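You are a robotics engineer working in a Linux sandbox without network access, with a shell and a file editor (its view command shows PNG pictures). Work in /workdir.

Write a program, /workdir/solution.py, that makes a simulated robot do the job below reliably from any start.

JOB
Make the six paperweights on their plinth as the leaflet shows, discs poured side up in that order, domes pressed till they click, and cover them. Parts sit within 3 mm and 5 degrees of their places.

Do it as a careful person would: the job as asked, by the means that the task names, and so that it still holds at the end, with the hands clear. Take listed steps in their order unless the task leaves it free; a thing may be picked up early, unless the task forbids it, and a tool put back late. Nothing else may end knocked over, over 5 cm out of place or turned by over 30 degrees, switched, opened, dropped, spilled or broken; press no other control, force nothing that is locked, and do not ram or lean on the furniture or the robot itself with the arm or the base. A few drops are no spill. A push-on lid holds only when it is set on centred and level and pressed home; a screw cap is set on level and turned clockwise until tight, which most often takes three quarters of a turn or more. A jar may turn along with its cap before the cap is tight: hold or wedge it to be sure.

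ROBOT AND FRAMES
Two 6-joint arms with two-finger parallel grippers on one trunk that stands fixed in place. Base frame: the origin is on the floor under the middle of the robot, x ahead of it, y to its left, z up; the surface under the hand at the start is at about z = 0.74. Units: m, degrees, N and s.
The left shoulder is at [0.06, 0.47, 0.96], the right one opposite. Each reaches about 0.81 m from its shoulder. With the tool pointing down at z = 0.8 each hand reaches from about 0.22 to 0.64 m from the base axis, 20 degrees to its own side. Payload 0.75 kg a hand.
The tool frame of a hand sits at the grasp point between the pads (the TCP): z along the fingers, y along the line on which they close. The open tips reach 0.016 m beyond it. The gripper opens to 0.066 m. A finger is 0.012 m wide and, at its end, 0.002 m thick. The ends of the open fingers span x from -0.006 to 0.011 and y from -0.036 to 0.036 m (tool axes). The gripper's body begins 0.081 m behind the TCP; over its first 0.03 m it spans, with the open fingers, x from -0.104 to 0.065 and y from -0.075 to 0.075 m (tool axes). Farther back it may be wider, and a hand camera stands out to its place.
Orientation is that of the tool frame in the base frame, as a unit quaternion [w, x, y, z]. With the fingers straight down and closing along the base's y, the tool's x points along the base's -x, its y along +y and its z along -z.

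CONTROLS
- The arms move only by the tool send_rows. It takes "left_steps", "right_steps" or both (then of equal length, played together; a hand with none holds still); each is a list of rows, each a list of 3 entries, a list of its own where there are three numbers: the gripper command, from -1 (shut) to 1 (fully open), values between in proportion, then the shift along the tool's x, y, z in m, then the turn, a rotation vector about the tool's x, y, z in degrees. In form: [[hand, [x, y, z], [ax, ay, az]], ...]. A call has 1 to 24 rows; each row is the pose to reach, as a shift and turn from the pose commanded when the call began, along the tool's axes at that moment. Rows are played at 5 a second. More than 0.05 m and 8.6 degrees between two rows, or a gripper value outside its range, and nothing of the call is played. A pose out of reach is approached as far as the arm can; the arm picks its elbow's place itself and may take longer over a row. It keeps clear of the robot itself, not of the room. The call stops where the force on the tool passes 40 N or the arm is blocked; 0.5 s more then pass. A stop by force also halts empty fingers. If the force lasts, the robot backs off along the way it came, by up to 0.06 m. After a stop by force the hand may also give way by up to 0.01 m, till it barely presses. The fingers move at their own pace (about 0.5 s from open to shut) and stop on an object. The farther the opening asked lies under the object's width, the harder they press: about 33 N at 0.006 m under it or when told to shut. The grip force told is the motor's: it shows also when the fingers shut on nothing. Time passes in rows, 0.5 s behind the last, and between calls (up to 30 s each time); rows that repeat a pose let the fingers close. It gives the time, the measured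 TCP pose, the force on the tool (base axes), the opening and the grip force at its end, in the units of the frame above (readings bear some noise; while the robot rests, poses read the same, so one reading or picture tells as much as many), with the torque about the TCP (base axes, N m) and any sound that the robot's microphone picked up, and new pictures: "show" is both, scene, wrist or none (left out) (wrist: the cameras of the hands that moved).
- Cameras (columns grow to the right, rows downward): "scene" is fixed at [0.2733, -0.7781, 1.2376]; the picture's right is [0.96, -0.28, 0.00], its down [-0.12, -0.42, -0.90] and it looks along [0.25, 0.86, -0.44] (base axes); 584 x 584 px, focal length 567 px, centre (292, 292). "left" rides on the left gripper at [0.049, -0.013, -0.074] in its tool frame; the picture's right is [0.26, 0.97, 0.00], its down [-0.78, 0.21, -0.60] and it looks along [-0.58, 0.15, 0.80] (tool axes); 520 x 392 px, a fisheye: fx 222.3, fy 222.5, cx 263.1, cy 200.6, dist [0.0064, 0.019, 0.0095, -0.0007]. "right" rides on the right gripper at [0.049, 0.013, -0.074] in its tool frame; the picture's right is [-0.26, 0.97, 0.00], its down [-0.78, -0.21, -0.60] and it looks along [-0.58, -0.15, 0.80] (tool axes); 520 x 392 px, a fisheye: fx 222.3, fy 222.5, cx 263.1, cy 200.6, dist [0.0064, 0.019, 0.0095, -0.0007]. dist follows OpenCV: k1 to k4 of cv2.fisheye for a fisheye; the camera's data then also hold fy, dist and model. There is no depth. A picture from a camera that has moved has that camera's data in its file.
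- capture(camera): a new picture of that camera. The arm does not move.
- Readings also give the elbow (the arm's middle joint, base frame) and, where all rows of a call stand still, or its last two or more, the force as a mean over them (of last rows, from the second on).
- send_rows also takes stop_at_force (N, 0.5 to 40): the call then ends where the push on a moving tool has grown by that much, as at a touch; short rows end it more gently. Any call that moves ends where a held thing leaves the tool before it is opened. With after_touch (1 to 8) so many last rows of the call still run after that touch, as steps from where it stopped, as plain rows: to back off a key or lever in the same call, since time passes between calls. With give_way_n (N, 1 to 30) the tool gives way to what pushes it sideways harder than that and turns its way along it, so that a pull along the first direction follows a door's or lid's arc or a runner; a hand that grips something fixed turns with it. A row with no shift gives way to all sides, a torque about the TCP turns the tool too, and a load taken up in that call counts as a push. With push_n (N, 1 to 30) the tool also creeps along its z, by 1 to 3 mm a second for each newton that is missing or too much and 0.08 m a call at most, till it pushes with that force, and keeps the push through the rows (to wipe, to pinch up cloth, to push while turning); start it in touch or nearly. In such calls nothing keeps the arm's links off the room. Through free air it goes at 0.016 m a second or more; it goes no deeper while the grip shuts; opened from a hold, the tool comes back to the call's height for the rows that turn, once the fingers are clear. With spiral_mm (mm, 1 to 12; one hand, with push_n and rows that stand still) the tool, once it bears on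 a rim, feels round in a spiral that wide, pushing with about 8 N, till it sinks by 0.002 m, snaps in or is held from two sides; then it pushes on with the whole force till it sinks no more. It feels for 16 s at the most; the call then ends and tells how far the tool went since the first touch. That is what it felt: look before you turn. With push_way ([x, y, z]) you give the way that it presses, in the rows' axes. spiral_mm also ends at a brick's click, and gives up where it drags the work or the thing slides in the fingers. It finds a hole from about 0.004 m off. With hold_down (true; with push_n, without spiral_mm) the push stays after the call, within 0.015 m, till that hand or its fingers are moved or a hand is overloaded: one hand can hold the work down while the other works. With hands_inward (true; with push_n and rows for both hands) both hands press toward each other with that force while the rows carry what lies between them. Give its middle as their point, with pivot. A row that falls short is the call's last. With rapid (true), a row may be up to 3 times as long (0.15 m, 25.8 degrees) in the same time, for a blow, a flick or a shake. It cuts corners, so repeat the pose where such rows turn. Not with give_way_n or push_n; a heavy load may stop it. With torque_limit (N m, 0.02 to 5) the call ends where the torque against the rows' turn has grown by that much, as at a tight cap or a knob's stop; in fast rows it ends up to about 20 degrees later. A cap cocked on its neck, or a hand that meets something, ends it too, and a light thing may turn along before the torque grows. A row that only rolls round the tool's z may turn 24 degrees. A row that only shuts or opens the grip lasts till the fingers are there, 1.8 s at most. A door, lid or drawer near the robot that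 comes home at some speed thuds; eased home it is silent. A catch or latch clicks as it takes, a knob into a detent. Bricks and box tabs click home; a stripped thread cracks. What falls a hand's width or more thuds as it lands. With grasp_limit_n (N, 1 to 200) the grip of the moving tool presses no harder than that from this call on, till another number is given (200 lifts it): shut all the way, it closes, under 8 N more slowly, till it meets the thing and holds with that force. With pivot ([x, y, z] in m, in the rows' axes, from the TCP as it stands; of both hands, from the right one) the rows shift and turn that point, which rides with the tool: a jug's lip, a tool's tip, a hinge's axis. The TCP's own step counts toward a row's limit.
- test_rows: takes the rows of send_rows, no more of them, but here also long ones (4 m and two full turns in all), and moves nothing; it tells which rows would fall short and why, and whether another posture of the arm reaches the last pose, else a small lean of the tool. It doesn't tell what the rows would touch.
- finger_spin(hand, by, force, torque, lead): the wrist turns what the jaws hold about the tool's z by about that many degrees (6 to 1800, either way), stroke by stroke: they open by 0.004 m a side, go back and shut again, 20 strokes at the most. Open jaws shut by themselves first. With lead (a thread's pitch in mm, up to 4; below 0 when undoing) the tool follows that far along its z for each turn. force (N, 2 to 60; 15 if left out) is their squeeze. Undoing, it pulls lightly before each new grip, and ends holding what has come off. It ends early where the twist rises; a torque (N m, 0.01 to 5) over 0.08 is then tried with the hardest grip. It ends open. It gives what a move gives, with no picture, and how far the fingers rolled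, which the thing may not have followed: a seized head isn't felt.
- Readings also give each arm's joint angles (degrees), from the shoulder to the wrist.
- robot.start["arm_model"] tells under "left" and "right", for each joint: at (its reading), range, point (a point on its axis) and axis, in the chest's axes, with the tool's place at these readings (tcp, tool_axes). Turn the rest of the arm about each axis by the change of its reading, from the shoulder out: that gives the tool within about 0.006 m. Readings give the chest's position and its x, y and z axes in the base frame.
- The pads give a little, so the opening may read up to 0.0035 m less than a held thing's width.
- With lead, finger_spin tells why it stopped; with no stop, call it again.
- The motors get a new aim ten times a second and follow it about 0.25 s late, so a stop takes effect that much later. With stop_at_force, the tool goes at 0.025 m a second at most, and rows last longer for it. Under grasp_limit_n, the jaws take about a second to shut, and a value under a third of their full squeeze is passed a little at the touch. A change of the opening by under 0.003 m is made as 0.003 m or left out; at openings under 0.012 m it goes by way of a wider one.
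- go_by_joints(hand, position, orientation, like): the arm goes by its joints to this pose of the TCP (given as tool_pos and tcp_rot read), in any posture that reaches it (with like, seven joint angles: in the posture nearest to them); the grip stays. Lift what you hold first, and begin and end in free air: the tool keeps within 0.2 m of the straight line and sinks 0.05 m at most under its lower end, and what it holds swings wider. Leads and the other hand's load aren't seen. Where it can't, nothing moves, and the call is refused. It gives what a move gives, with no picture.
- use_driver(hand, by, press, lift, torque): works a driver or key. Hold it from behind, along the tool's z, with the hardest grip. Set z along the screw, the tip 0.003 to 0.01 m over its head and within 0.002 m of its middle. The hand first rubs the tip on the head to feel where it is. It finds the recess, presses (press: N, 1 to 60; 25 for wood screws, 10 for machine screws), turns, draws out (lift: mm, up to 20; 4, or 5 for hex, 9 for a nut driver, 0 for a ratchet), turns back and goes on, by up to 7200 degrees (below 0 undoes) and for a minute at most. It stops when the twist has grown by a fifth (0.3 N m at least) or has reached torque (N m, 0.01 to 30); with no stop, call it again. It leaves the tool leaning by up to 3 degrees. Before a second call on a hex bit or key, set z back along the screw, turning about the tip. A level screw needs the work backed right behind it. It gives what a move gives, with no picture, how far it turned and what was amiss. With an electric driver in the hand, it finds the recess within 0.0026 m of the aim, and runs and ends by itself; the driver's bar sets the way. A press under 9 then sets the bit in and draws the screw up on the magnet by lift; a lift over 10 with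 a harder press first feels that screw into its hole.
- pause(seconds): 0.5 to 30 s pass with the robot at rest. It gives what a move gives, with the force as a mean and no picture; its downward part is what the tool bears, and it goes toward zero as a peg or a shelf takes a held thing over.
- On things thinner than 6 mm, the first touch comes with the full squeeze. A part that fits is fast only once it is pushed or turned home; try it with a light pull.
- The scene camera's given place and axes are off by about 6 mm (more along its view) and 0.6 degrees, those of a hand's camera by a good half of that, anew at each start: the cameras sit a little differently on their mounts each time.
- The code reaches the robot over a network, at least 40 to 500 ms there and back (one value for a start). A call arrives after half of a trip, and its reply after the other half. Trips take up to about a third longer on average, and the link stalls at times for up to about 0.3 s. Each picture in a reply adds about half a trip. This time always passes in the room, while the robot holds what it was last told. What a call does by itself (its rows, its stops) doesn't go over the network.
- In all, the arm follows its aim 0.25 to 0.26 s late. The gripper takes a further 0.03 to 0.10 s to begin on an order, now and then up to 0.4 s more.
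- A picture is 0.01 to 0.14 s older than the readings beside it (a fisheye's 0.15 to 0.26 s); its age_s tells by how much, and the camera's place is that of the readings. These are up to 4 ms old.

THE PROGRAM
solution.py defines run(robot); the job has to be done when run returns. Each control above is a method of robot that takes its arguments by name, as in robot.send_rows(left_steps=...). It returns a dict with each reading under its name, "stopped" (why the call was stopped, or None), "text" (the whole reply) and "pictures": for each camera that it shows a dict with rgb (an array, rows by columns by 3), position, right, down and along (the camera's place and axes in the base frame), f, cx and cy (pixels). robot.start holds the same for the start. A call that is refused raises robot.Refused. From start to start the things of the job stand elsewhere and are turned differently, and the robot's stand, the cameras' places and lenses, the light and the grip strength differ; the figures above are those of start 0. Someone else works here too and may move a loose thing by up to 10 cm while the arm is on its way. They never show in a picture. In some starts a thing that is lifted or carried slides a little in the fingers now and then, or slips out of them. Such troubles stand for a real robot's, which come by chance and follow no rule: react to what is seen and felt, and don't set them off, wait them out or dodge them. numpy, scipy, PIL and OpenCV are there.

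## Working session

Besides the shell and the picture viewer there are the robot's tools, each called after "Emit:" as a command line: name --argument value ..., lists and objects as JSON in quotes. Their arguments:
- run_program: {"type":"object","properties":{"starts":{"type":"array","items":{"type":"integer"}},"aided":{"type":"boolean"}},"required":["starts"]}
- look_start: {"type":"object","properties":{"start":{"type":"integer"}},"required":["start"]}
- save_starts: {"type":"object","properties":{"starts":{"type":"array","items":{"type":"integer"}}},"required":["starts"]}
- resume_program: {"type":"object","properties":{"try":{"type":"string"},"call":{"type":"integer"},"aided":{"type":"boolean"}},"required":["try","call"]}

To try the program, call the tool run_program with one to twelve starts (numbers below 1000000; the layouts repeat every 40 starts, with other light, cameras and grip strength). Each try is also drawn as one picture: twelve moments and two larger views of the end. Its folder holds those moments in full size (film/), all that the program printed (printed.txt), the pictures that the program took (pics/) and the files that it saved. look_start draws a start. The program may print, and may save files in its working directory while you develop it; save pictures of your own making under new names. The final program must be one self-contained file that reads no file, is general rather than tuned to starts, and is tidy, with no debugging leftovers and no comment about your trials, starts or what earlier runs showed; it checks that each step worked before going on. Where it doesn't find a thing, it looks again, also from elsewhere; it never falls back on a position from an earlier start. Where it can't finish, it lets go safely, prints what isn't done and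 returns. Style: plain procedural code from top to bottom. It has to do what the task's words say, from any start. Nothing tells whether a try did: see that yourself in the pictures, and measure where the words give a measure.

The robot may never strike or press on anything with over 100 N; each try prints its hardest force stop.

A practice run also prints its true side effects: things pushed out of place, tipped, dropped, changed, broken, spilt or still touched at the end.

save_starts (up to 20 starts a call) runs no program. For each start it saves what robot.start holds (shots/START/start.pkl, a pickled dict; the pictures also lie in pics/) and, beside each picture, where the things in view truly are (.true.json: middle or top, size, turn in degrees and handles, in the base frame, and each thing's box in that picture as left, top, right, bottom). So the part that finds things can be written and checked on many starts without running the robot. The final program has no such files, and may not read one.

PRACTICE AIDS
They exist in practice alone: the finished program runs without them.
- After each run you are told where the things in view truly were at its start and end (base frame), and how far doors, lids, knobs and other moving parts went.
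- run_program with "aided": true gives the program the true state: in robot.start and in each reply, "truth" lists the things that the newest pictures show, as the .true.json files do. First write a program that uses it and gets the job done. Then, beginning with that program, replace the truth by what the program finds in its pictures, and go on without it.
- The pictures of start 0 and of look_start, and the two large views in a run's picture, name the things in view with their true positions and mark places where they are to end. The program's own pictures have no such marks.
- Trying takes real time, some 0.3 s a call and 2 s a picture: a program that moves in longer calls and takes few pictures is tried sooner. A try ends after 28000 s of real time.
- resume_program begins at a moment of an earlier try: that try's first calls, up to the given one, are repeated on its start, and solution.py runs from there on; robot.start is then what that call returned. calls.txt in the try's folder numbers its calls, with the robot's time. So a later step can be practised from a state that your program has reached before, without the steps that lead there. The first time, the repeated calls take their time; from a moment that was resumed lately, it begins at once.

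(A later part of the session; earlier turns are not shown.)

```bash
cd /workdir; cat src/a_head.py src/b_kin.py src/c_vision.py
```

```text
"""Make six paperweights on their plinth, as the leaflet shows, and cover them.

The plinth is drawn to where both hands reach it upright, and serves as the gauge on which each arm
finds the errors of its joints. Every part is measured in the hand's camera before it is taken, again
in the hand over its place, and once more after it is let go. Lengths are in m, angles in degrees.
"""
import cv2
import numpy as np
from scipy import ndimage
from scipy.optimize import least_squares
from scipy.spatial.transform import Rotation

MM = 0.001
UP = np.array([0.0, 0.0, 1.0])
TABLE_Z, BOARD_Z, PLATE_Z = 0.740, 0.749, 0.765
TRAVEL_Z = 0.835                                 # at this height the hand carries a part clear over the others
FREE_AIR_Z = 0.85                                # above it, neither the hand nor its load touches anything
TIP = 16 * MM                                    # how far the fingertips reach beyond the TCP
FULL_OPENING = 66 * MM
PAD_X = 3 * MM                                   # the middle of the fingertips along the tool's x
# A finger in the tool's axes (mm), y counted from its pad: four corners about the tip, then the knuckle.
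FINGER_OUTLINE = np.array([[-12.1, 2.4, -14], [-1.2, -0.6, 16], [8.9, -0.2, 16], [13.8, 16.2, -14],
                           [26, 25, -25], [32, 60, -35], [-10, 90, -75], [-40, 6, -70]])

PLATE_HALF = np.array([98.0, 65.0]) * MM         # the cream plate that holds the recesses
PLINTH_HALF = np.array([108.0, 75.0]) * MM
RECESS_RADIUS, RECESS_DEPTH, LEDGE_DEPTH = 22.1 * MM, 3.4 * MM, 10 * MM
COVER_HALF, COVER_WALL, COVER_HEIGHT = np.array([102.5, 69.5]) * MM, 3 * MM, 48.5 * MM
COVER_WEIGHT = 2.2                               # N
KNOB_Z = 58 * MM                                 # the underside of the cover's knob, over the cover's foot
# The leaflet's view from above, in the plinth's axes (x to the right, y to the back), in working order.
PLACES = {'pink': (66, -33), 'blue': (0, -33), 'yellow': (-66, -33),
          'purple': (66, 33), 'orange': (0, 33), 'teal': (-66, 33)}
# The strips of the plate between two recesses, or a recess and its edge: their middle, direction and width (mm).
BRIDGES = ([((x, 0), 0, 22) for x in (-66, 0, 66)] + [((x, y), 0, 10) for x in (-66, 0, 66) for y in (-60, 60)]
           + [((x, y), 90, 22 if abs(x) < 66 else 10) for x in (-93, -33, 33, 93) for y in (-33, 33)])
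HUES = {'pink': 328, 'blue': 220, 'yellow': 52, 'purple': 272, 'orange': 24, 'teal': 174}

# Round parts (mm): solids and hulls as (radius, bottom, top), and the circles that show as (radius, height).
SETTING_BODY = [(21.1, 0, 11.7), (18.1, 11.7, 18.6)]
SETTING_RIMS = [(21.1, 0), (21.1, 11.7), (18.1, 11.7), (18.1, 18.6), (15.9, 18.6)]
SHAPES = {
    'setting': dict(solids=SETTING_BODY, hull=SETTING_BODY, circles=SETTING_RIMS + [(15.9, 10)], bore=15.9),
    'filled': dict(solids=SETTING_BODY, hull=SETTING_BODY, circles=SETTING_RIMS, bore=15.9),
    'dome': dict(solids=[(21.25, 0, 10.5)], hull=[(21.5, 0, 11), (16, 11, 17), (10, 17, 22)],
                 circles=[(21.25, 0), (21.4, 10.5), (17.35, 11.05)]),
    'disc': dict(solids=[(15, 0, 7)], hull=[(15, 0, 7)], circles=[(14.8, 0), (14.8, 7)]),
    'knob': dict(solids=[(6.5, -9, 0), (11, 0, 12)], hull=[(11, 0, 12)], circles=[(6.5, -9), (11, 0), (11, 12)]),
}
WIDTH = {'setting': 42 * MM, 'dome': 44 * MM, 'disc': 30 * MM, 'knob': 22 * MM}
CLEAR = {'setting': 0.38, 'dome': 0.4, 'disc': 0.5, 'knob': 0.4}       # how well a part's edges show, at the least
# For the search from above: between which radii (mm) a part's rims lie, how high on it, and on what level.
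RIMS = {'setting': (15.5, 22, 12 * MM, 0.759), 'dome': (15.5, 22, 12 * MM, 0.759),
        'disc': (13.5, 16.5, 6 * MM, 0.759), 'knob': (9.5, 13.5, 7 * MM, 0.814)}
TIP_HEIGHT = {'setting': 6 * MM, 'dome': 3.5 * MM, 'disc': 4.3 * MM, 'knob': -MM}   # of the fingertips over its underside
SEAT_HEIGHT = {'setting': 0.0, 'disc': 10 * MM, 'dome': 12 * MM}       # over the floor of the recess
MOUTH_HEIGHT = {'setting': RECESS_DEPTH, 'disc': 18 * MM, 'dome': 18 * MM}   # where it would catch
# Stroke by stroke, how far (mm) a part is aimed past its seat and under that mouth.
STROKES = {'setting': [(3, 4), (5.5, 4.8), (8, 5.7)], 'disc': [(1, 1.5), (2.5, 1.5), (4, 1.5)],
           'dome': [(3, 5.5), (5, 8), (5, 10.5)]}
# Where it may be let go (mm): so far under the mouth and past the seat at the least, and so far off it at the most.
READY = {'setting': (2.3, 0, 3.3), 'disc': (0.5, -1, 2.4), 'dome': (2.3, 0, 4.5)}
SEATED = {'setting': 1.4, 'disc': 2.9, 'dome': 3.1}           # how high (mm) over its seat it may look
TIPPING = 10.0                                   # a part goes in tipped, so that its low edge finds the way

# Where a hand looks for loose parts; y counts toward its own side.
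SEARCH_SPOTS = {'setting': [(0.46, 0.24), (0.59, 0.22), (0.5, 0.38)],
                'dome': [(0.46, 0.38), (0.59, 0.38), (0.5, 0.24)],
                'disc': [(0.49, 0.24), (0.58, 0.3), (0.49, 0.4)],
                'knob': [(0.6, 0.25), (0.6, 0.36), (0.48, 0.25)]}
WIDER_SEARCH = [(0.35, 0.28), (0.42, 0.1), (0.56, 0.08), (0.28, 0.12), (0.25, 0.35), (0.42, 0.52), (0.58, 0.52)]

JOINTS = [0, 1, 3, 4, 5, 6]                      # waist, shoulder, elbow, forearm roll, wrist pitch, wrist roll
UPPER_ARM, FOREARM, WRIST = 0.306, 0.300, 0.200
STRETCH = 0.962                                  # beyond it, the joints' friction reads as a hard push
SHOULDER_STOP = 80.0                             # the upper arm's largest angle from the vertical
# How far a joint's aim has to lead it, turning up and turning down, and how that grows with its lever.
LEAD = np.array([[0.06, 0.34, -0.03, 0.14, 0.18, 0.18], [-0.16, 0.26, -0.75, -0.26, -0.11, -0.08]])
LEAD_PER_LEVER = np.array([[0, 1.5, 0, 0, 3.2, 0], [0, 4.4, 0, 0, 3.2, 0]])
STIFFNESS = np.array([38.0, 265.0, 227.0, 18.0, 37.0, 15.0])  # N m per radian


class Failed(Exception):
    """A step that could not be done."""


class Setback(Exception):
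    """Something that calls for a new look and another try."""


class Slipped(Setback):
    """What was held has left the fingers."""


class BadGrip(Setback):
    """The held part has to be set down and taken anew."""


class PlinthMoved(Setback):
    """The plinth has to be looked for again."""


# ---------------------------------------------------------------- geometry

def turn(vector):
    """The rotation matrix of a rotation vector in radians."""
    return cv2.Rodrigues(np.asarray(vector, float))[0]


def turn_of(matrix):
    return Rotation.from_matrix(matrix).as_rotvec()


def yawed(angle):
    return turn(UP * np.radians(angle))


def yaw_of(matrix):
    return np.degrees(np.arctan2(matrix[1, 0], matrix[0, 0]))


def wrapped(angle, period=360.0):
    return (angle + period / 2) % period - period / 2


def unit(vectors):
    return vectors / (np.linalg.norm(vectors, axis=-1, keepdims=True) + 1e-12)


def squared_up(columns):
    """The rotation matrix nearest to three roughly orthogonal axes."""
    u, _, vt = np.linalg.svd(np.array(columns, float).T)
    return u @ vt


def tilt_of(rot):
    return float(np.degrees(np.arccos(np.clip(rot[2, 2], -1, 1))))


def levelling(axis):
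    """The least rotation that sets an axis upright."""
    return turn(unit(np.cross(axis, UP)) * np.arccos(np.clip(axis[2], -1, 1)))


def flat_distance(a, b):
    return float(np.hypot(a[0] - b[0], a[1] - b[1]))


def at_height(point, z):
    return np.array([point[0], point[1], z])


# ---------------------------------------------------------------- the arms' geometry

def make_arm(start, name):
    model = start['arm_model'][name]
    arm = dict(name=name, axis=unit(np.array(model['axis'], float))[JOINTS], point=np.array(model['point'])[JOINTS],
               zero=np.array(model['at'], float)[JOINTS], tcp=np.array(model['tcp']),
               tcp_axes=squared_up(model['tool_axes']), chest=np.array(start['chest position']),
               errors=np.zeros(6), lead=LEAD.copy(), load=np.zeros(6), grip=1.0, held=None, clicked=False, anchored=False,
               sightings=[])
    arm['base'] = arm['chest'] + arm['point'][0]
    read_arm(arm, start)
    arm['aim'] = arm['joints'].copy()
    picture = start['pictures'][name]
    pos, rot = tool_pose(arm)
    arm['eye'] = rot.T @ (picture['position'] - pos)
    arm['eye_axes'] = rot.T @ squared_up([picture['right'], picture['down'], picture['along']])
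    return arm


def chain(arm, joints):
    """The tool's position and rotation at these joint angles, and its motion per degree of each."""
    rot, pos, axes, points = np.eye(3), arm['chest'], [], []
    for axis, point, angle in zip(arm['axis'], arm['point'], joints - arm['zero']):
        axes.append(rot @ axis)
        points.append(rot @ point + pos)
        step = turn(axis * np.radians(angle))
        pos = pos + rot @ (point - step @ point)
        rot = rot @ step
    pos = pos + rot @ arm['tcp']
    return pos, rot @ arm['tcp_axes'], np.radians(np.hstack([np.cross(axes, pos - np.array(points)), axes]).T)


def solve_joints(arm, pos, rot, joints):
    """The joint angles near the given ones that put the tool at this pose."""
    for _ in range(40):
        now, axes, jacobian = chain(arm, joints)
        miss = np.r_[pos - now, turn_of(rot @ axes.T)]
        if np.abs(miss).max() < 2e-6:
            break
        step = np.linalg.lstsq(jacobian, miss, rcond=None)[0]
        joints = joints + step / max(1.0, np.abs(step).max() / 15)
    return joints


def solve_point(arm, point, to, joints):
    """The joint angles that take a point of the tool to a place by the waist, shoulder and wrist pitch alone."""
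    joints, used = joints.copy(), [0, 1, 4]
    for _ in range(6):
        pos, rot, jacobian = chain(arm, joints)
        moves = jacobian[:3] + np.cross(jacobian[3:].T, rot @ point).T
        joints[used] += np.linalg.solve(moves[:, used], to - pos - rot @ point)
    return joints


def read_arm(arm, reply):
    """Take the joint angles from a reply, refined by the tool's pose, since both are rounded."""
    name = arm['name']
    joints = np.array(reply[name + '_joint angles'])[JOINTS]
    pos, rot, jacobian = chain(arm, joints)
    told = Rotation.from_quat(np.roll(reply[name + '_tcp_rot'], -1)).as_matrix()
    miss = np.r_[reply[name + '_tool_pos'] - pos, turn_of(told @ rot.T), np.zeros(6)]
    noise = np.repeat([0.1 * MM, np.radians(0.05), 0.035, 0.035], 3)
    arm['joints'] = joints + np.linalg.lstsq(np.vstack([jacobian, np.eye(6)]) / noise[:, None], miss / noise, rcond=None)[0]
    arm['opening'] = reply[name + '_opening']


def tool_pose(arm):
    """Where the tool truly is, as far as the errors of the joints are known."""
    return chain(arm, arm['joints'] + arm['errors'])[:2]


def bearing(arm, point):
    return np.degrees(np.arctan2(point[1] - arm['base'][1], point[0] - arm['base'][0]))


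def outward(arm, point):
    return unit(at_height(point - arm['base'], 0))


def pointing_down(arm, point, roll=0.0, lean=0.0):
    """The tool's rotation over a point: the camera toward the shoulder, then rolled, then leaning outward."""
    return yawed(bearing(arm, point)) @ turn([0, -np.radians(lean), 0]) @ yawed(roll) @ np.diag([-1.0, 1.0, -1.0])


def gripping(arm, point, roll=0.0, lean=0.0):
    """Like pointing_down, but leaning about the line on which the fingers close, so that this stays level."""
    return yawed(roll) @ pointing_down(arm, point, 0.0, lean)


def attitude(arm, point, rot):
    """The roll and the lean for which pointing_down comes nearest to a rotation."""
    local = yawed(-bearing(arm, point)) @ rot @ np.diag([-1.0, 1.0, -1.0])
    return yaw_of(local), np.degrees(np.arcsin(-local[0, 2]))


def can_reach(arm, pos, rot, pitch=-90.0):
    """Whether the arm reaches a pose with the shoulder short of its stop and the wrist pitched down so far."""
    wrist = pos - WRIST * rot[:, 2] - arm['chest'] - arm['point'][1]
    span = np.linalg.norm(wrist)
    if span > STRETCH * (UPPER_ARM + FOREARM):
        return False
    shoulder = np.arccos(wrist[2] / span) - np.arccos((UPPER_ARM ** 2 + span ** 2 - FOREARM ** 2) / (2 * UPPER_ARM * span))
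    outward = unit(at_height(wrist, 0))
    forearm = unit(wrist - UPPER_ARM * (np.sin(shoulder) * outward + np.cos(shoulder) * UP))
    under = np.cross(np.cross(UP, outward), forearm)
    return np.degrees(shoulder) - arm['errors'][1] < SHOULDER_STOP and under @ rot[:, 2] >= np.sin(np.radians(pitch))


def least_lean(arm, point, roll=0.0):
    return next((lean for lean in range(50) if can_reach(arm, point, pointing_down(arm, point, roll, lean))), 50)



def within_reach(arm, pos, rot):
    """A position, drawn in toward the shoulder by as little as brings it within reach."""
    places = [pos - back * MM * outward(arm, pos) for back in range(0, 200, 2)]
    return next((place for place in places if can_reach(arm, place, rot)), pos)

# ---------------------------------------------------------------- pictures

def make_view(arm, picture):
    """A picture with the best known place of its camera."""
    pos, rot = tool_pose(arm)
    view = dict(image=cv2.GaussianBlur(picture['rgb'].astype(np.float32), (0, 0), 0.6),
                focal=np.array([picture['f'], picture['fy']]), centre=np.array([picture['cx'], picture['cy']]),
                lens=np.r_[picture['dist'][::-1], 1.0], joints=arm['joints'].copy(), opening=arm['opening'],
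                tool_pos=pos, tool_rot=rot, pos=pos + rot @ arm['eye'], rot=rot @ arm['eye_axes'])
    view['free'] = free_pixels(view, arm['held'])
    view['glare'] = cv2.erode((view['image'].min(2) > 238).astype(np.uint8), np.ones((3, 3), np.uint8))
    return view


def project(view, points):
    local = (points - view['pos']) @ view['rot']
    off_axis = np.hypot(local[..., 0], local[..., 1]) + 1e-9
    angle = np.minimum(np.arctan2(off_axis, local[..., 2]), 1.5)
    scale = angle * np.polyval(view['lens'], angle ** 2) / off_axis
    return local[..., :2] * scale[..., None] * view['focal'] + view['centre']


def sample(image, pixels, mode=cv2.INTER_LINEAR):
    grid = pixels.astype(np.float32)
    return cv2.remap(image, grid if grid.ndim == 3 else grid[None], None, mode)


def is_free(view, points):
    return sample(view['free'], project(view, points), cv2.INTER_NEAREST).reshape(points.shape[:-1]) > 0


def free_pixels(view, held):
    """The mask of the pixels that show the room: within the lens's circle, past the fingers and what they hold."""
    free = np.zeros(view['image'].shape[:2], np.uint8)
    cv2.circle(free, tuple(int(c) for c in view['centre']), 240, 1, -1)
    free[:4] = free[-4:] = 0
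    for side in (-1, 1):
        corners = (FINGER_OUTLINE * MM + [0, view['opening'] / 2, 0]) * [1, side, 1]
        outline = np.concatenate([np.linspace(a, b, 8) for a, b in zip(corners, np.roll(corners, -1, 0))])
        pixels = project(view, outline @ view['tool_rot'].T + view['tool_pos']).round().astype(np.int32)
        cv2.fillPoly(free, [pixels], 0)
        cv2.polylines(free, [pixels], True, 0, 7)
    if held:
        rings = [circle_edges((r + 2) * MM, z * MM, 24)[:, :3] for r, *heights in SHAPES[held['kind']]['hull'] for z in heights]
        pixels = project(view, (np.vstack(rings) @ held['rot'].T + held['pos']) @ view['tool_rot'].T + view['tool_pos'])
        cv2.fillConvexPoly(free, cv2.convexHull(pixels.round().astype(np.int32)), 0)
    return free


def top_view(view, centre, half, z, step=MM):
    """The picture laid onto the level z: colours, what is seen of it, and each cell's place."""
    x, y = np.meshgrid(*[c + np.arange(-h, h, step) for c, h in zip(centre, half)], indexing='ij')
    cells = np.stack([x, y, np.full_like(x, z)], -1)
    return sample(view['image'], project(view, cells)), is_free(view, cells), cells


# An edge model has a row for each point: its place, the edge's direction, and 1 if the picture is
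# brighter to the left of that direction as seen from above, -1 if darker, 0 if it may be either.

def line_edges(a, b, count, sign=0):
    a, b = np.asarray(a, float), np.asarray(b, float)
    points = a + (np.arange(count)[:, None] + 0.5) / count * (b - a)
    return np.c_[points, np.tile(unit(b - a), (count, 1)), np.full(count, sign)]


def circle_edges(radius, z, count, sign=0, centre=(0.0, 0.0)):
    angle = (np.arange(count) + 0.5) * 2 * np.pi / count
    c, s, none = np.cos(angle), np.sin(angle), np.zeros(count)
    return np.stack([centre[0] + radius * c, centre[1] + radius * s, none + z, -s, c, none, none + sign], 1)


def box_edges(half, z, counts, sign=0):
    corners = [np.r_[half * way, z] for way in ((-1, -1), (1, -1), (1, 1), (-1, 1))]
    return np.vstack([line_edges(corners[i], corners[(i + 1) % 4], counts[i % 2], sign) for i in range(4)])


def edge_evidence(view, image, points, tangents, signs, reach, faint):
    """For each point, how much the picture looks like its edge at each quarter pixel across it."""
    pixels = project(view, points)
    along = unit(project(view, points + tangents * 0.1 * MM) - pixels)
    across = np.stack([along[:, 1], -along[:, 0]], 1)
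    steps = np.arange(-4 * reach - 3, 4 * reach + 4) / 4
    grid = pixels[:, None] + steps[:, None] * across[:, None]
    strip = sum(sample(image, grid + k * along[:, None], cv2.INTER_CUBIC) for k in (-1, 0, 1)) / 3
    slope = (strip[:, 6:] - strip[:, :-6]).reshape(len(points), len(steps) - 6, -1) / 1.5
    slope = np.where(signs[:, None] == 0, np.sqrt((slope ** 2).mean(2)), np.maximum(0, slope.mean(2) * signs[:, None]))
    crest = ndimage.maximum_filter1d(slope, 13, axis=1) + 1e-6
    evidence = slope / (slope + faint) * (slope / crest) ** 3
    evidence[:, [0, -1]] = 0
    return pixels, across, evidence


def best_shift(evidence, gain, start, tries):
    """The change of the parameters, in standard deviations, that lays the most points on edges."""
    random = np.random.default_rng(0)
    weights, axes = np.linalg.eigh(gain.T @ gain / len(gain))
    rows = np.arange(len(gain)) * evidence.shape[1]
    middle, last = evidence.shape[1] // 2, evidence.shape[1] - 1
    best = np.zeros((1, gain.shape[1]))
    for stride, blur in ((middle / 10, 1.0), (1.5, 0.7), (0.8, 0.4), (0.4, 0.25), (0.2, 0.25), (0.07, 0.25)):
        table = ndimage.gaussian_filter1d(evidence, 4 * blur, axis=1).ravel()
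        width = 1 / np.sqrt(np.maximum(weights, 0) / stride ** 2 + 1 / min(1.2, stride) ** 2)
        count = tries if len(best) == 1 else tries // 4
        trial = best[np.arange(count) % len(best)] + random.standard_normal((count, len(width))) * width @ axes.T
        trial = np.vstack([best, trial])
        index = np.clip(trial @ (4 * gain.T) + (middle + 0.5), 0, last).astype(np.int32)
        score = 0.5 * table[index + rows].sum(1) - 0.5 * ((trial + start) ** 2).sum(1)
        best = trial[np.argsort(-score)[:30]]
    return best[0]


def fit_edges(view, model, pos, rot, spread, image=None, faint=4.0, tries=4000, masked=True):
    """Move an edge model till it lies on the picture's edges.

    model(pos, rot) gives the edges that can be seen at that pose. The rows of spread are the ways in
    which the pose may be off (turn and shift, base axes), each by one standard deviation.
    Gives the pose, how well its edges show (0 to 1), and how many of its points were in view.
    """
    image = view['image'] if image is None else image
    state = np.zeros(len(spread))
    found = dict(pos=pos, rot=rot, quality=0.0, count=0)
    for most in (40, 6, 3):
        edges = model(found['pos'], found['rot'])
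        arms, tangents = edges[:, :3] @ found['rot'].T, edges[:, 3:6] @ found['rot'].T
        keep = is_free(view, arms + found['pos']) if masked and len(edges) else np.ones(len(edges), bool)
        if keep.sum() < 12:
            return dict(found, quality=0.0, count=0)
        points, arms = arms[keep] + found['pos'], arms[keep]
        moves = np.cross(spread[:, None, :3], arms) + spread[:, None, 3:]
        slides = (project(view, points + 0.01 * moves) - project(view, points)) * 100
        reach = int(np.clip(2.5 * np.sqrt((slides ** 2).sum((0, 2)).mean()) + 2, 3, most))
        pixels, across, evidence = edge_evidence(view, image, points, tangents[keep], edges[keep, 6], reach, faint)
        gain = (slides * across).sum(2).T
        shift = best_shift(evidence, gain, state, tries if most > 6 else min(tries, 2400))
        state = state + shift
        index = np.clip(4 * (gain @ shift + reach) + 0.5, 0, 8 * reach).astype(int)
        change = state @ spread
        telling = sample(view['glare'], pixels + across * (gain @ shift)[:, None], cv2.INTER_NEAREST)[0] == 0
        found = dict(pos=pos + change[3:], rot=turn(change[:3]) @ rot, count=int(telling.sum()),
                     quality=float(evidence[np.arange(len(points)), index] @ telling / max(telling.sum(), 1)))
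    found['edges'] = edges[keep]  #DBG
    return found


def spread_of(turns, shifts, axes=np.eye(3)):
    """The spread of a pose from its errors about (degrees) and along (mm) the given axes."""
    rows = [np.r_[np.radians(t) * axis, 0, 0, 0] for t, axis in zip(turns, axes.T) if t]
    return np.array(rows + [np.r_[0, 0, 0, s * MM * axis] for s, axis in zip(shifts, axes.T) if s])
```

```bash
cd /workdir; cat src/d_plinth.py src/e_parts.py src/f_motion.py
```

```text
# ---------------------------------------------------------------- edge models

def crosses_cylinder(points, eye, radius, low, high):
    """Whether the lines from the points to the eye pass through an upright cylinder about the origin."""
    way = eye - points
    rise = np.maximum(way[:, 2], 1e-6)
    first, last = np.maximum((low - points[:, 2]) / rise, 0), np.minimum((high - points[:, 2]) / rise, 1)
    nearest = -(points[:, :2] * way[:, :2]).sum(1) / ((way[:, :2] ** 2).sum(1) + 1e-12)
    closest = points[:, :2] + np.clip(nearest, first, last)[:, None] * way[:, :2]
    return (last > first) & (np.linalg.norm(closest, axis=1) < radius)


def in_sight(view, points, others):
    """Which points are not hidden by the given parts."""
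    clear = np.ones(len(points), bool)
    for other in others:
        for radius, low, high in np.array(SHAPES[other['kind']]['hull']) * MM:
            clear &= ~crosses_cylinder((points - other['pos']) @ other['rot'], (view['pos'] - other['pos']) @ other['rot'],
                                       radius + 0.3 * MM, low, high + 0.3 * MM)
    return clear


def part_edges(kind, eye, count=44):
    """The circles and flanks of a round part that face an eye, all from the middle of its underside."""
    shape = SHAPES[kind]
    edges = [circle_edges(r * MM, z * MM, count) for r, z in shape['circles']]
    for radius, low, high in np.array(shape['solids']) * MM:
        if np.hypot(*eye[:2]) > 1.5 * radius:
            for way in (-1, 1):
                angle = np.arctan2(eye[1], eye[0]) + way * np.arccos(radius / np.hypot(*eye[:2]))
                x, y = radius * np.cos(angle), radius * np.sin(angle)
                edges.append(line_edges([x, y, low], [x, y, high], count // 14))
    edges = np.vstack(edges)
    points, hidden = edges[:, :3], np.zeros(len(edges), bool)
    for radius, low, high in np.array(shape['solids']) * MM:
        hidden |= crosses_cylinder(points, eye, radius - 0.03 * MM, low, high - 0.03 * MM)
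    if 'bore' in shape:
        mouth = points + (eye - points) * ((high - points[:, 2]) / (eye[2] - points[:, 2]))[:, None]
        inside = np.hypot(*points[:, :2].T) < (shape['bore'] + 0.1) * MM
        hidden[inside] = np.hypot(*mouth[inside, :2].T) > (shape['bore'] + 0.01) * MM
    return edges[~hidden]


def fit_part(view, kind, pos, rot, spread, others=(), above=-1.0, tries=6000, masked=True):
    """Fit a round part, less what other parts hide and what lies under a height on it."""
    def model(place, axes):
        edges = part_edges(kind, (view['pos'] - place) @ axes)
        return edges[in_sight(view, edges[:, :3] @ axes.T + place, others) & (edges[:, 2] > above)]
    return dict(fit_edges(view, model, pos, rot, spread, faint=4.0, tries=tries, masked=masked), kind=kind)


def slot_centre(colour):
    return np.r_[PLACES[colour], 0] * MM


def parts_on(pos, rot, made):
    """The parts that stand on the plinth; made lists, by colour, the kinds that are in place."""
    return [dict(kind=kind, colour=colour, pos=pos + rot @ (slot_centre(colour) + (SEAT_HEIGHT[kind] - RECESS_DEPTH) * UP), rot=rot)
            for colour, kinds in made.items() for kind in kinds if kind != 'disc']


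def fit_plinth(view, pos, rot, spread, made):
    """Fit the plate's edge and the rims of the recesses, less what the parts hide."""
    edges = np.vstack([box_edges(PLATE_HALF, 0, (56, 38), 1)] + [circle_edges(RECESS_RADIUS, 0, 36, -1, slot_centre(c)) for c in PLACES])

    def model(place, axes):
        return edges[in_sight(view, edges[:, :3] @ axes.T + place, parts_on(place, axes, made))]
    finished = sum(len(kinds) for kinds in made.values()) == 18       # the cover may then dim the plate
    return fit_edges(view, model, pos, rot, spread, view['image'].min(2), faint=2.5 if finished else 5.0, tries=16000)


# ---------------------------------------------------------------- finding the plinth

def sight_axes(view, point):
    """Axes whose z runs from the camera to a point."""
    along = unit(point - view['pos'])
    across = unit(np.cross(view['rot'][:, 1], along))
    return np.stack([across, np.cross(along, across), along], 1)


def facing(rot, yaw):
    """Of the two turns in which the plinth looks the same, the one nearer to a yaw."""
    return rot if abs(wrapped(yaw_of(rot) - yaw)) <= 90 else rot @ yawed(180)


def speckle(view, fit):
    """How much the brightness varies along the border of a fitted plate: granite is speckled, wood is smooth."""
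    ring = box_edges(PLATE_HALF + 4 * MM, -3.5 * MM, (56, 38))[:, :3] @ fit['rot'].T + fit['pos']
    brightness = sample(view['image'], project(view, ring))[0].mean(1)[is_free(view, ring)]
    return float(np.median(np.abs(np.diff(brightness)))) if len(brightness) > 30 else 0.0


def search_plinth(view, last_yaw, made):
    """Look all over the table's middle for a bright plate with a darker border; gives the best fit, or None."""
    step = 3 * MM
    colours, seen, cells = top_view(view, (0.46, 0.02), (0.32, 0.3), PLATE_Z, step)
    pale, seen = colours.min(2) * seen, seen.astype(np.float32)
    grid = np.stack(np.meshgrid(*[np.arange(-48, 49) * step] * 2, indexing='ij'), -1)
    guesses = []
    for yaw in range(0, 180, 5):
        beyond = (np.abs(grid @ yawed(yaw)[:2, :2]) - PLATE_HALF).max(2)
        means = []
        for zone in ((beyond < -4 * MM) & (beyond > -25 * MM), (beyond > 3 * MM) & (beyond < 14 * MM)):
            kernel = zone.astype(np.float32) / zone.sum()
            share = cv2.filter2D(seen, -1, kernel, borderType=cv2.BORDER_CONSTANT)
            means.append(cv2.filter2D(pale, -1, kernel, borderType=cv2.BORDER_CONSTANT) / (share + 1e-3))
        score = (means[0] - means[1]) * np.minimum(share, 0.7)
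        spot = np.unravel_index(score.argmax(), score.shape)
        guesses.append((score[spot], yaw, cells[spot]))
    tried, fits = [], []
    for _, yaw, pos in sorted(guesses, key=lambda guess: -guess[0]):
        if len(tried) < 4 and all(flat_distance(pos, p) > 0.02 or abs(wrapped(yaw - y, 180)) > 12 for p, y in tried):
            tried.append((pos, yaw))
            spread = np.vstack([spread_of([4, 4, 4], [0, 0, 0]), spread_of([0, 0, 0], [5, 5, 16], sight_axes(view, pos))])
            fits.append(fit_plinth(view, pos, facing(yawed(yaw), last_yaw), spread, made))
    note('search', [(f['quality'], f['count'], speckle(view, f)) for f in fits])  #DBG
    fits = [fit for fit in fits if fit['quality'] > 0.4 and fit['count'] > 90 and speckle(view, fit) > 2.8]
    return max(fits, key=lambda fit: fit['quality'] * np.sqrt(fit['count'] * min(speckle(view, fit), 8)), default=None)


# ---------------------------------------------------------------- calibration

def calibrate_eye(arm, views):
    """Find where the camera sits on the hand, from the outline of the open fingers."""
    corners = FINGER_OUTLINE[:4] * MM + [0, views[0]['opening'] / 2, 0]
    edges = np.vstack([line_edges(corners[i] * [1, side, 1], corners[i + 1] * [1, side, 1], count, side)
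                       for side in (-1, 1) for i, count in enumerate((14, 8, 14))])
    view = views[0]
    fit = fit_edges(view, lambda pos, rot: edges, view['tool_pos'], view['tool_rot'],
                    spread_of([0.15, 0.15, 0.15], [3.5, 3.5, 3.5]), np.max([v['image'] for v in views], 0),
                    faint=10.0, tries=30000, masked=False)
    note('eye', arm['name'], fit['quality'], view['tool_rot'].T @ (fit['pos'] - view['tool_pos']) / MM)  #DBG
    if fit['quality'] > 0.45:
        arm['eye'] = view['tool_rot'].T @ (view['pos'] - fit['pos'])
    return fit['quality'] > 0.45


def record_sighting(arm, view, fit, stand):
    """Keep where the plate's corners lay for the camera; stand tells apart the plinth's places."""
    corners = np.array([[x * PLATE_HALF[0], y * PLATE_HALF[1], 0] for x in (-1, 1) for y in (-1, 1)]) * 0.7
    arm['sightings'].append(dict(joints=view['joints'], stand=stand, corners=corners,
                                 seen=(corners @ fit['rot'].T + fit['pos'] - view['pos']) @ view['rot'],
                                 pose=np.r_[fit['pos'][:2] / MM, yaw_of(fit['rot'])]))


def calibrate_joints(arm):
    """Find the joints' errors that make all sightings agree on a level plate; gives its latest pose."""
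    stands = {s['stand']: s['pose'] for s in arm['sightings']}

    def misses(x):
        poses = dict(zip(stands, x[5:].reshape(-1, 3)))
        out = [x[:5] / 3.0]
        for s in arm['sightings']:
            pos, rot, _ = chain(arm, s['joints'] + np.r_[0, x[:5]])
            plate = s['corners'] @ yawed(poses[s['stand']][2]).T + np.r_[poses[s['stand']][:2] * MM, PLATE_Z]
            out.append(((s['seen'] @ arm['eye_axes'].T + arm['eye']) @ rot.T + pos - plate).ravel() / (2 * MM))
        return np.concatenate(out)
    answer = least_squares(misses, np.r_[arm['errors'][1:], np.ravel(list(stands.values()))], loss='soft_l1')
    x = answer.x
    note('joints', arm['name'], x[:5], x[-3:], 'rms', np.sqrt((answer.fun[5:].reshape(-1, 12) ** 2).mean(1)) * 2)  #DBG
    arm['errors'] = np.r_[0, x[:5]]
    return np.r_[x[-3:-1] * MM, PLATE_Z], yawed(x[-1])


# ---------------------------------------------------------------- finding the round parts

def colours_at(view, fit, radius, z, near_side=False):
    """The colours on a circle of a fitted part, as far as they are in view."""
    ring = circle_edges(radius * MM, z * MM, 36)[:, :3] @ fit['rot'].T
    keep = is_free(view, ring + fit['pos'])
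    if near_side:
        keep &= unit(at_height(view['pos'] - fit['pos'], 0)) @ ring.T > 0.3 * radius * MM
    return sample(view['image'], project(view, ring + fit['pos']))[0][keep]


def warmth(colours):
    """About 0 for steel, 0.4 for wood and 1 for brass."""
    return np.log((colours[..., 0] + 8) / (colours[..., 2] + 8))


def name_part(view, fit):
    """What a fitted round thing is, by its colours: a setting, a dome, a disc's colour, the cover's knob, or None."""
    if fit['kind'] == 'knob':
        colours = np.vstack([colours_at(view, fit, r, 12) for r in (5, 9)] + [colours_at(view, fit, 11, 6, True)])
        fit['tone'] = np.percentile(warmth(colours), [30, 70]) if len(colours) else 0  #DBG
        return 'knob' if len(colours) > 40 and np.percentile(warmth(colours), 70) > 0.7 else None
    if fit['kind'] == 'disc':
        colours = np.vstack([colours_at(view, fit, r, 7) for r in (5, 9, 12.5)] + [colours_at(view, fit, 15, 4.5, True)])
        if len(colours) < 40:
            return None
        hue, saturation, _ = cv2.cvtColor(np.clip(colours[None], 0, 255) / 255, cv2.COLOR_RGB2HSV)[0].T
        vivid = saturation >= np.percentile(saturation, 70)
        mean = (saturation * np.exp(1j * np.radians(hue)))[vivid].mean()
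        fit['tone'] = (np.degrees(np.angle(mean)) % 360, abs(mean))  #DBG
        return min(HUES, key=lambda c: abs(wrapped(np.degrees(np.angle(mean)) - HUES[c]))) if abs(mean) > 0.2 else None
    ring = np.vstack([colours_at(view, fit, 20, 11.5), colours_at(view, fit, 21.3, 8, True)])
    middle = np.vstack([colours_at(view, fit, r, 15) for r in (7, 13)])
    if min(len(ring), len(middle)) < 16:
        return None
    fit['tone'] = (np.percentile(warmth(ring), 70), np.median(warmth(middle)))  #DBG
    if np.percentile(1 - (ring[:, 2] + 8) / (ring[:, 1] + 8), 70) > 0.33 and np.percentile(warmth(ring), 70) > np.median(warmth(middle)) + 0.33:
        return 'dome'
    return 'setting' if np.median(warmth(middle)) < 0.27 else None


def round_spots(view, centre, radii, z):
    """The places on a level about which edges run in circles between two radii (mm), the clearest first."""
    step = 1.25 * MM
    colours, seen, cells = top_view(view, centre, (0.2, 0.2), z, step)
    colours = cv2.GaussianBlur(colours, (0, 0), 0.8)
    slope = cv2.Sobel(colours, -1, 0, 1) / 8 + 1j * cv2.Sobel(colours, -1, 1, 0) / 8
    doubled = (slope ** 2).mean(2) / ((np.abs(slope) ** 2).mean(2) + 6) * seen
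    grid = np.add.outer(np.arange(-20, 21), 1j * np.arange(-20, 21)) * step / MM
    ring = (np.abs(grid) >= radii[0]) & (np.abs(grid) <= radii[1])
    kernel = ring * np.exp(2j * np.angle(grid)) / ring.sum()
    score = sum(cv2.filter2D(np.float32(part(doubled)), -1, np.float32(part(kernel))) for part in (np.real, np.imag))
    peaks = (score == ndimage.maximum_filter(score, 25)) & (score > 0.22)
    return cells[peaks][np.argsort(-score[peaks])[:20]]


def measure_part(view, kind, pos, rot, doubt, tries=6000, slack=2.5):
    """Fit and name a part, level if that explains the picture, or else tilted. Its place is least sure along doubt."""
    place = np.vstack([spread_of([0, 0, 0], [slack, slack, 1.5]), np.r_[0, 0, 0, doubt]])
    level, tilted = [fit_part(view, kind, pos, axes, np.vstack([spread_of([tilt, tilt, 0], [0, 0, 0]), place]), tries=count)
                     for axes, tilt, count in ((np.eye(3), 1, tries), (rot, 12, 2 * tries))]
    fit = tilted if tilted['quality'] > level['quality'] + 0.05 else level
    return dict(fit, name=name_part(view, fit), doubt=unit(fit['pos'] - view['pos']) * np.linalg.norm(doubt))


def is_clear(fit):
    """Whether a fit shows a part of its kind clearly enough to believe it."""
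    named = fit['name'] in HUES if fit['kind'] == 'disc' else fit['name'] == fit['kind']
    return named and fit['count'] > 30 and fit['quality'] > CLEAR[fit['kind']]


def find_parts(view, centre, kind, plinth):
    """Fit a part of a kind to every round thing that a picture shows about a place."""
    *radii, rim, level = RIMS[kind]
    fits = []
    for spot in round_spots(view, centre, radii, level):
        sight = unit(spot - view['pos'])
        raised = spot + sight * (0.012 if kind == 'knob' else 0.009 + rim) / sight[2]
        on_plinth = (np.abs((raised - plinth[0]) @ plinth[1])[:2] < PLINTH_HALF).all()
        doubt, tries, slack = (10, 9000, 4.0) if kind == 'knob' else (7, 3000, 2.5)
        fits.append(measure_part(view, kind, (raised if on_plinth else spot) - rim * UP, np.eye(3), doubt * MM * sight, tries, slack))
    return [fit for fit in fits if fit['name'] and fit['count'] > 30]

# ---------------------------------------------------------------- moving

def play(robot, arm, aims, grip=None, look=False, **options):
    """Send joint aims to the arm as rows. Gives the last reply."""
    arm['grip'] = arm['grip'] if grip is None else float(np.clip(grip, -1, 1))
    steps = [arm['aim']]
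    for aim in aims + [aims[-1]] * 2 * look:
        (pos, rot, _), (to, axes, _) = chain(arm, steps[-1]), chain(arm, aim)
        count = int(max(np.linalg.norm(to - pos) / 0.046, np.linalg.norm(turn_of(rot.T @ axes)) / 0.14)) + 1
        steps += list(np.linspace(steps[-1], aim, count + 1)[1:])
    for first in range(1, len(steps), 24):
        pos, rot, _ = chain(arm, arm['aim'])
        poses = [chain(arm, aim) for aim in steps[first:first + 24]]
        rows = [[arm['grip'], (rot.T @ (to - pos)).tolist(), np.degrees(turn_of(rot.T @ axes)).tolist()] for to, axes, _ in poses]
        show = 'wrist' if look and first + 24 >= len(steps) else 'none'
        reply = robot.send_rows(**{arm['name'] + '_steps': rows}, show=show, **options)
        read_arm(arm, reply)
        arm['aim'] = steps[first + len(rows) - 1]
        trace(arm, reply)  #DBG
        arm['clicked'] |= 'snap' in reply['text'] or 'click' in reply['text']
        if reply['stopped']:
            arm.update(aim=arm['joints'].copy(), load=np.zeros(6), anchored=False)
            break
    if arm['held'] and (arm['opening'] < arm['held']['width'] - 6 * MM or 'left the tool' in str(reply['stopped'])):
        arm['held'] = None
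        raise Slipped('a part slipped from the fingers')
    return reply


def anchor(robot, arm):
    """Command the arm's aim outright. Rows count from the commanded pose, which is not known at first or after a stop."""
    pos, rot, _ = chain(arm, arm['aim'])
    try:
        reply = robot.go_by_joints(hand=arm['name'], position=pos.tolist(), like=np.insert(arm['aim'], 2, 0.0).tolist(),
                                   orientation=np.roll(Rotation.from_matrix(rot).as_quat(), 1).tolist())
    except robot.Refused:
        note('ANCHOR REFUSED')  #DBG
        return
    note('ANCHOR', arm['name'], np.array(reply[arm['name'] + '_joint angles'])[JOINTS] - arm['joints'])  #DBG
    read_arm(arm, reply)
    trace(arm, reply)  #DBG
    arm['anchored'] = not reply['stopped']


def leads_at(arm, joints):
    return arm['lead'] + LEAD_PER_LEVER * np.degrees(chain(arm, joints)[2][2])


def relax(robot, arm, look=False):
    """Take the push off the tool where it stands, so that it does not spring forward when it lets go."""
    arm['load'] = np.zeros(6)
    return play(robot, arm, [arm['joints'] + leads_at(arm, arm['joints']).mean(0)] * 2, look=look)


def follow(robot, arm, path, grip=None, look=False, push=None):
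    """Lead the joints along a path of readings, each aimed ahead by what its friction holds back.

    With push, the tool is in touch with something and is to bear on it with that force (N, base axes).
    In free air, what the joints miss corrects their leads.
    """
    if not arm['anchored'] and tool_pose(arm)[0][2] > FREE_AIR_Z:
        anchor(robot, arm)
    force = (0 * UP if push is None else push) + COVER_WEIGHT * UP * bool(arm['held'] and arm['held']['kind'] == 'knob')
    load = np.degrees(np.degrees(force @ chain(arm, path[-1])[2][:3]) / STIFFNESS)
    aim, last, way, aims = arm['aim'] - arm['load'], arm['joints'], np.zeros(6), []
    run = np.zeros(6)  #DBG
    for index, joints in enumerate(path):
        moving = np.abs(joints - last) > 0.03
        run = np.where(moving & (np.sign(joints - last) != way), 0, run) + np.abs(joints - last) * moving  #DBG
        way, last = np.where(moving, np.sign(joints - last), way), np.where(moving, joints, last)
        aim = np.where(moving, joints + np.where(way > 0, *leads_at(arm, joints)), aim)
        aims.append(aim + arm['load'] + (load - arm['load']) * min(1, (index + 1) / min(3, len(path))))
    arm['load'] = load
    reply = play(robot, arm, aims, grip, look)
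    miss = arm['joints'] - path[-1]
    if push is None:
        if reply['stopped']:
            raise Setback('the arm was stopped on its way')
        arm['lead'] = arm['lead'] - 0.3 * np.clip(miss, -0.6, 0.6) * [way > 0, way < 0]
    keep('move', hand=arm['name'], joints=arm['joints'], aim=arm['aim'], way=way, run=run, free=push is None, anchored=arm['anchored'], cover=bool(np.any(force)), opening=arm['opening'], step=path[-1] - path[max(-3, -len(path))])  #DBG
    note('   miss', miss, (chain(arm, arm['joints'])[0] - chain(arm, path[-1])[0]) @ yawed(bearing(arm, tool_pose(arm)[0])) / MM)  #DBG
    return reply


def path_through(arm, poses, stride):
    """Joint readings along straight lines through true tool poses, slowing toward the end."""
    pos, rot = tool_pose(arm)
    joints, path = arm['joints'] + arm['errors'], []
    for index, (to, axes) in enumerate(poses):
        twist = turn_of(axes @ rot.T)
        count = int(max(1, np.ceil(np.linalg.norm(to - pos) / stride), np.ceil(np.linalg.norm(twist) / 0.11)))
        shares = list(np.arange(1, count + 1) / count)
        if index == len(poses) - 1:
            shares[-1:] = [1 - 0.45 / count, 1 - 0.15 / count, 1]
        for share in shares:
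            joints = solve_joints(arm, pos + share * (to - pos), turn(share * twist) @ rot, joints)
            path.append(joints - arm['errors'])
        pos, rot = to, axes
    return path


def move(robot, arm, poses, grip=None, look=False, stride=0.03, push=None):
    return follow(robot, arm, path_through(arm, poses, stride), grip, look, push)


def ease(robot, arm, point, to, look=False, push=None):
    """Take a point of the tool a short way. The elbow, which moves in jerks, stays."""
    step = solve_point(arm, point, to, arm['joints'] + arm['errors']) - arm['errors'] - arm['joints']
    return follow(robot, arm, [arm['joints'] + share * step for share in (0.3, 0.6, 0.85, 1.0)], look=look, push=push)


def settle(robot, arm, point, to, slack):
    """Ease a point of the tool to a place till it is within the slack: outward, sideways and in height (mm)."""
    for _ in range(5):
        pos, rot = tool_pose(arm)
        if (np.abs((pos + rot @ point - to) @ yawed(bearing(arm, to))) < np.array(slack) * MM).all():
            break
        ease(robot, arm, point, to)


def travel(robot, arm, pos, rot, grip=None, look=False, height=TRAVEL_Z):
    """Go to a pose, by way of a safe height unless it is close by. The wrist rolls the way that keeps it in its range."""
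    now, axes = tool_pose(arm)
    z = max(height * (flat_distance(now, pos) > 0.02), min(now[2], pos[2]))
    first, last = within_reach(arm, at_height(now, max(z, now[2])), axes), within_reach(arm, at_height(pos, max(z, pos[2])), rot)
    (roll, lean), (new_roll, new_lean) = attitude(arm, now, axes), attitude(arm, pos, rot)
    count = int(max(1, np.ceil(flat_distance(now, pos) / 0.06), np.ceil(abs(new_roll - roll) / 40)))
    poses = [(first, axes)] if now[2] < z - 2 * MM else []
    for share in np.arange(1, count) / count:
        point = first + share * (last - first)
        between = roll + share * (new_roll - roll)
        slant = max(lean + share * (new_lean - lean), least_lean(arm, point, between))
        poses.append((point, pointing_down(arm, point, between, slant)))
    return move(robot, arm, poses + [(last, rot)] * bool(pos[2] < z - MM) + [(pos, rot)], grip, look)


def set_opening(robot, arm, opening, look=False, **options):
    return play(robot, arm, [arm['aim']] * 2, grip_for(opening), look, **options)


def grip_for(opening):
    return 2 * opening / FULL_OPENING - 1


def view_of(robot, arm, reply):
    """The picture that came with a reply, or else a new one."""
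    picture = reply['pictures'].get(arm['name']) or robot.capture(camera=arm['name'])['pictures'][arm['name']]
    view = dict(make_view(arm, picture), reply=reply)
    keep_view(arm, view, picture, reply)  #DBG
    return view


def look_at(robot, arm, point, distance, lean=0.0, roll=0.0, ahead=5.0):
    """Take a picture with a point in the clear part of it, below the fingers."""
    sight = np.array([-np.sin(np.radians(ahead)), 0, np.cos(np.radians(ahead))])
    for slant in np.arange(lean, 60, 4):
        rot = pointing_down(arm, point, roll, slant)
        pos = point - rot @ (arm['eye'] + distance * sight)
        if can_reach(arm, pos, rot):
            break
    return view_of(robot, arm, travel(robot, arm, pos, rot, None if arm['held'] else 1.0, look=True, height=0.86))


def park(robot, arm):
    pos = at_height(arm['base'] + [0.26, 0, 0], 0.98)
    travel(robot, arm, pos, pointing_down(arm, pos), height=0.93)
```

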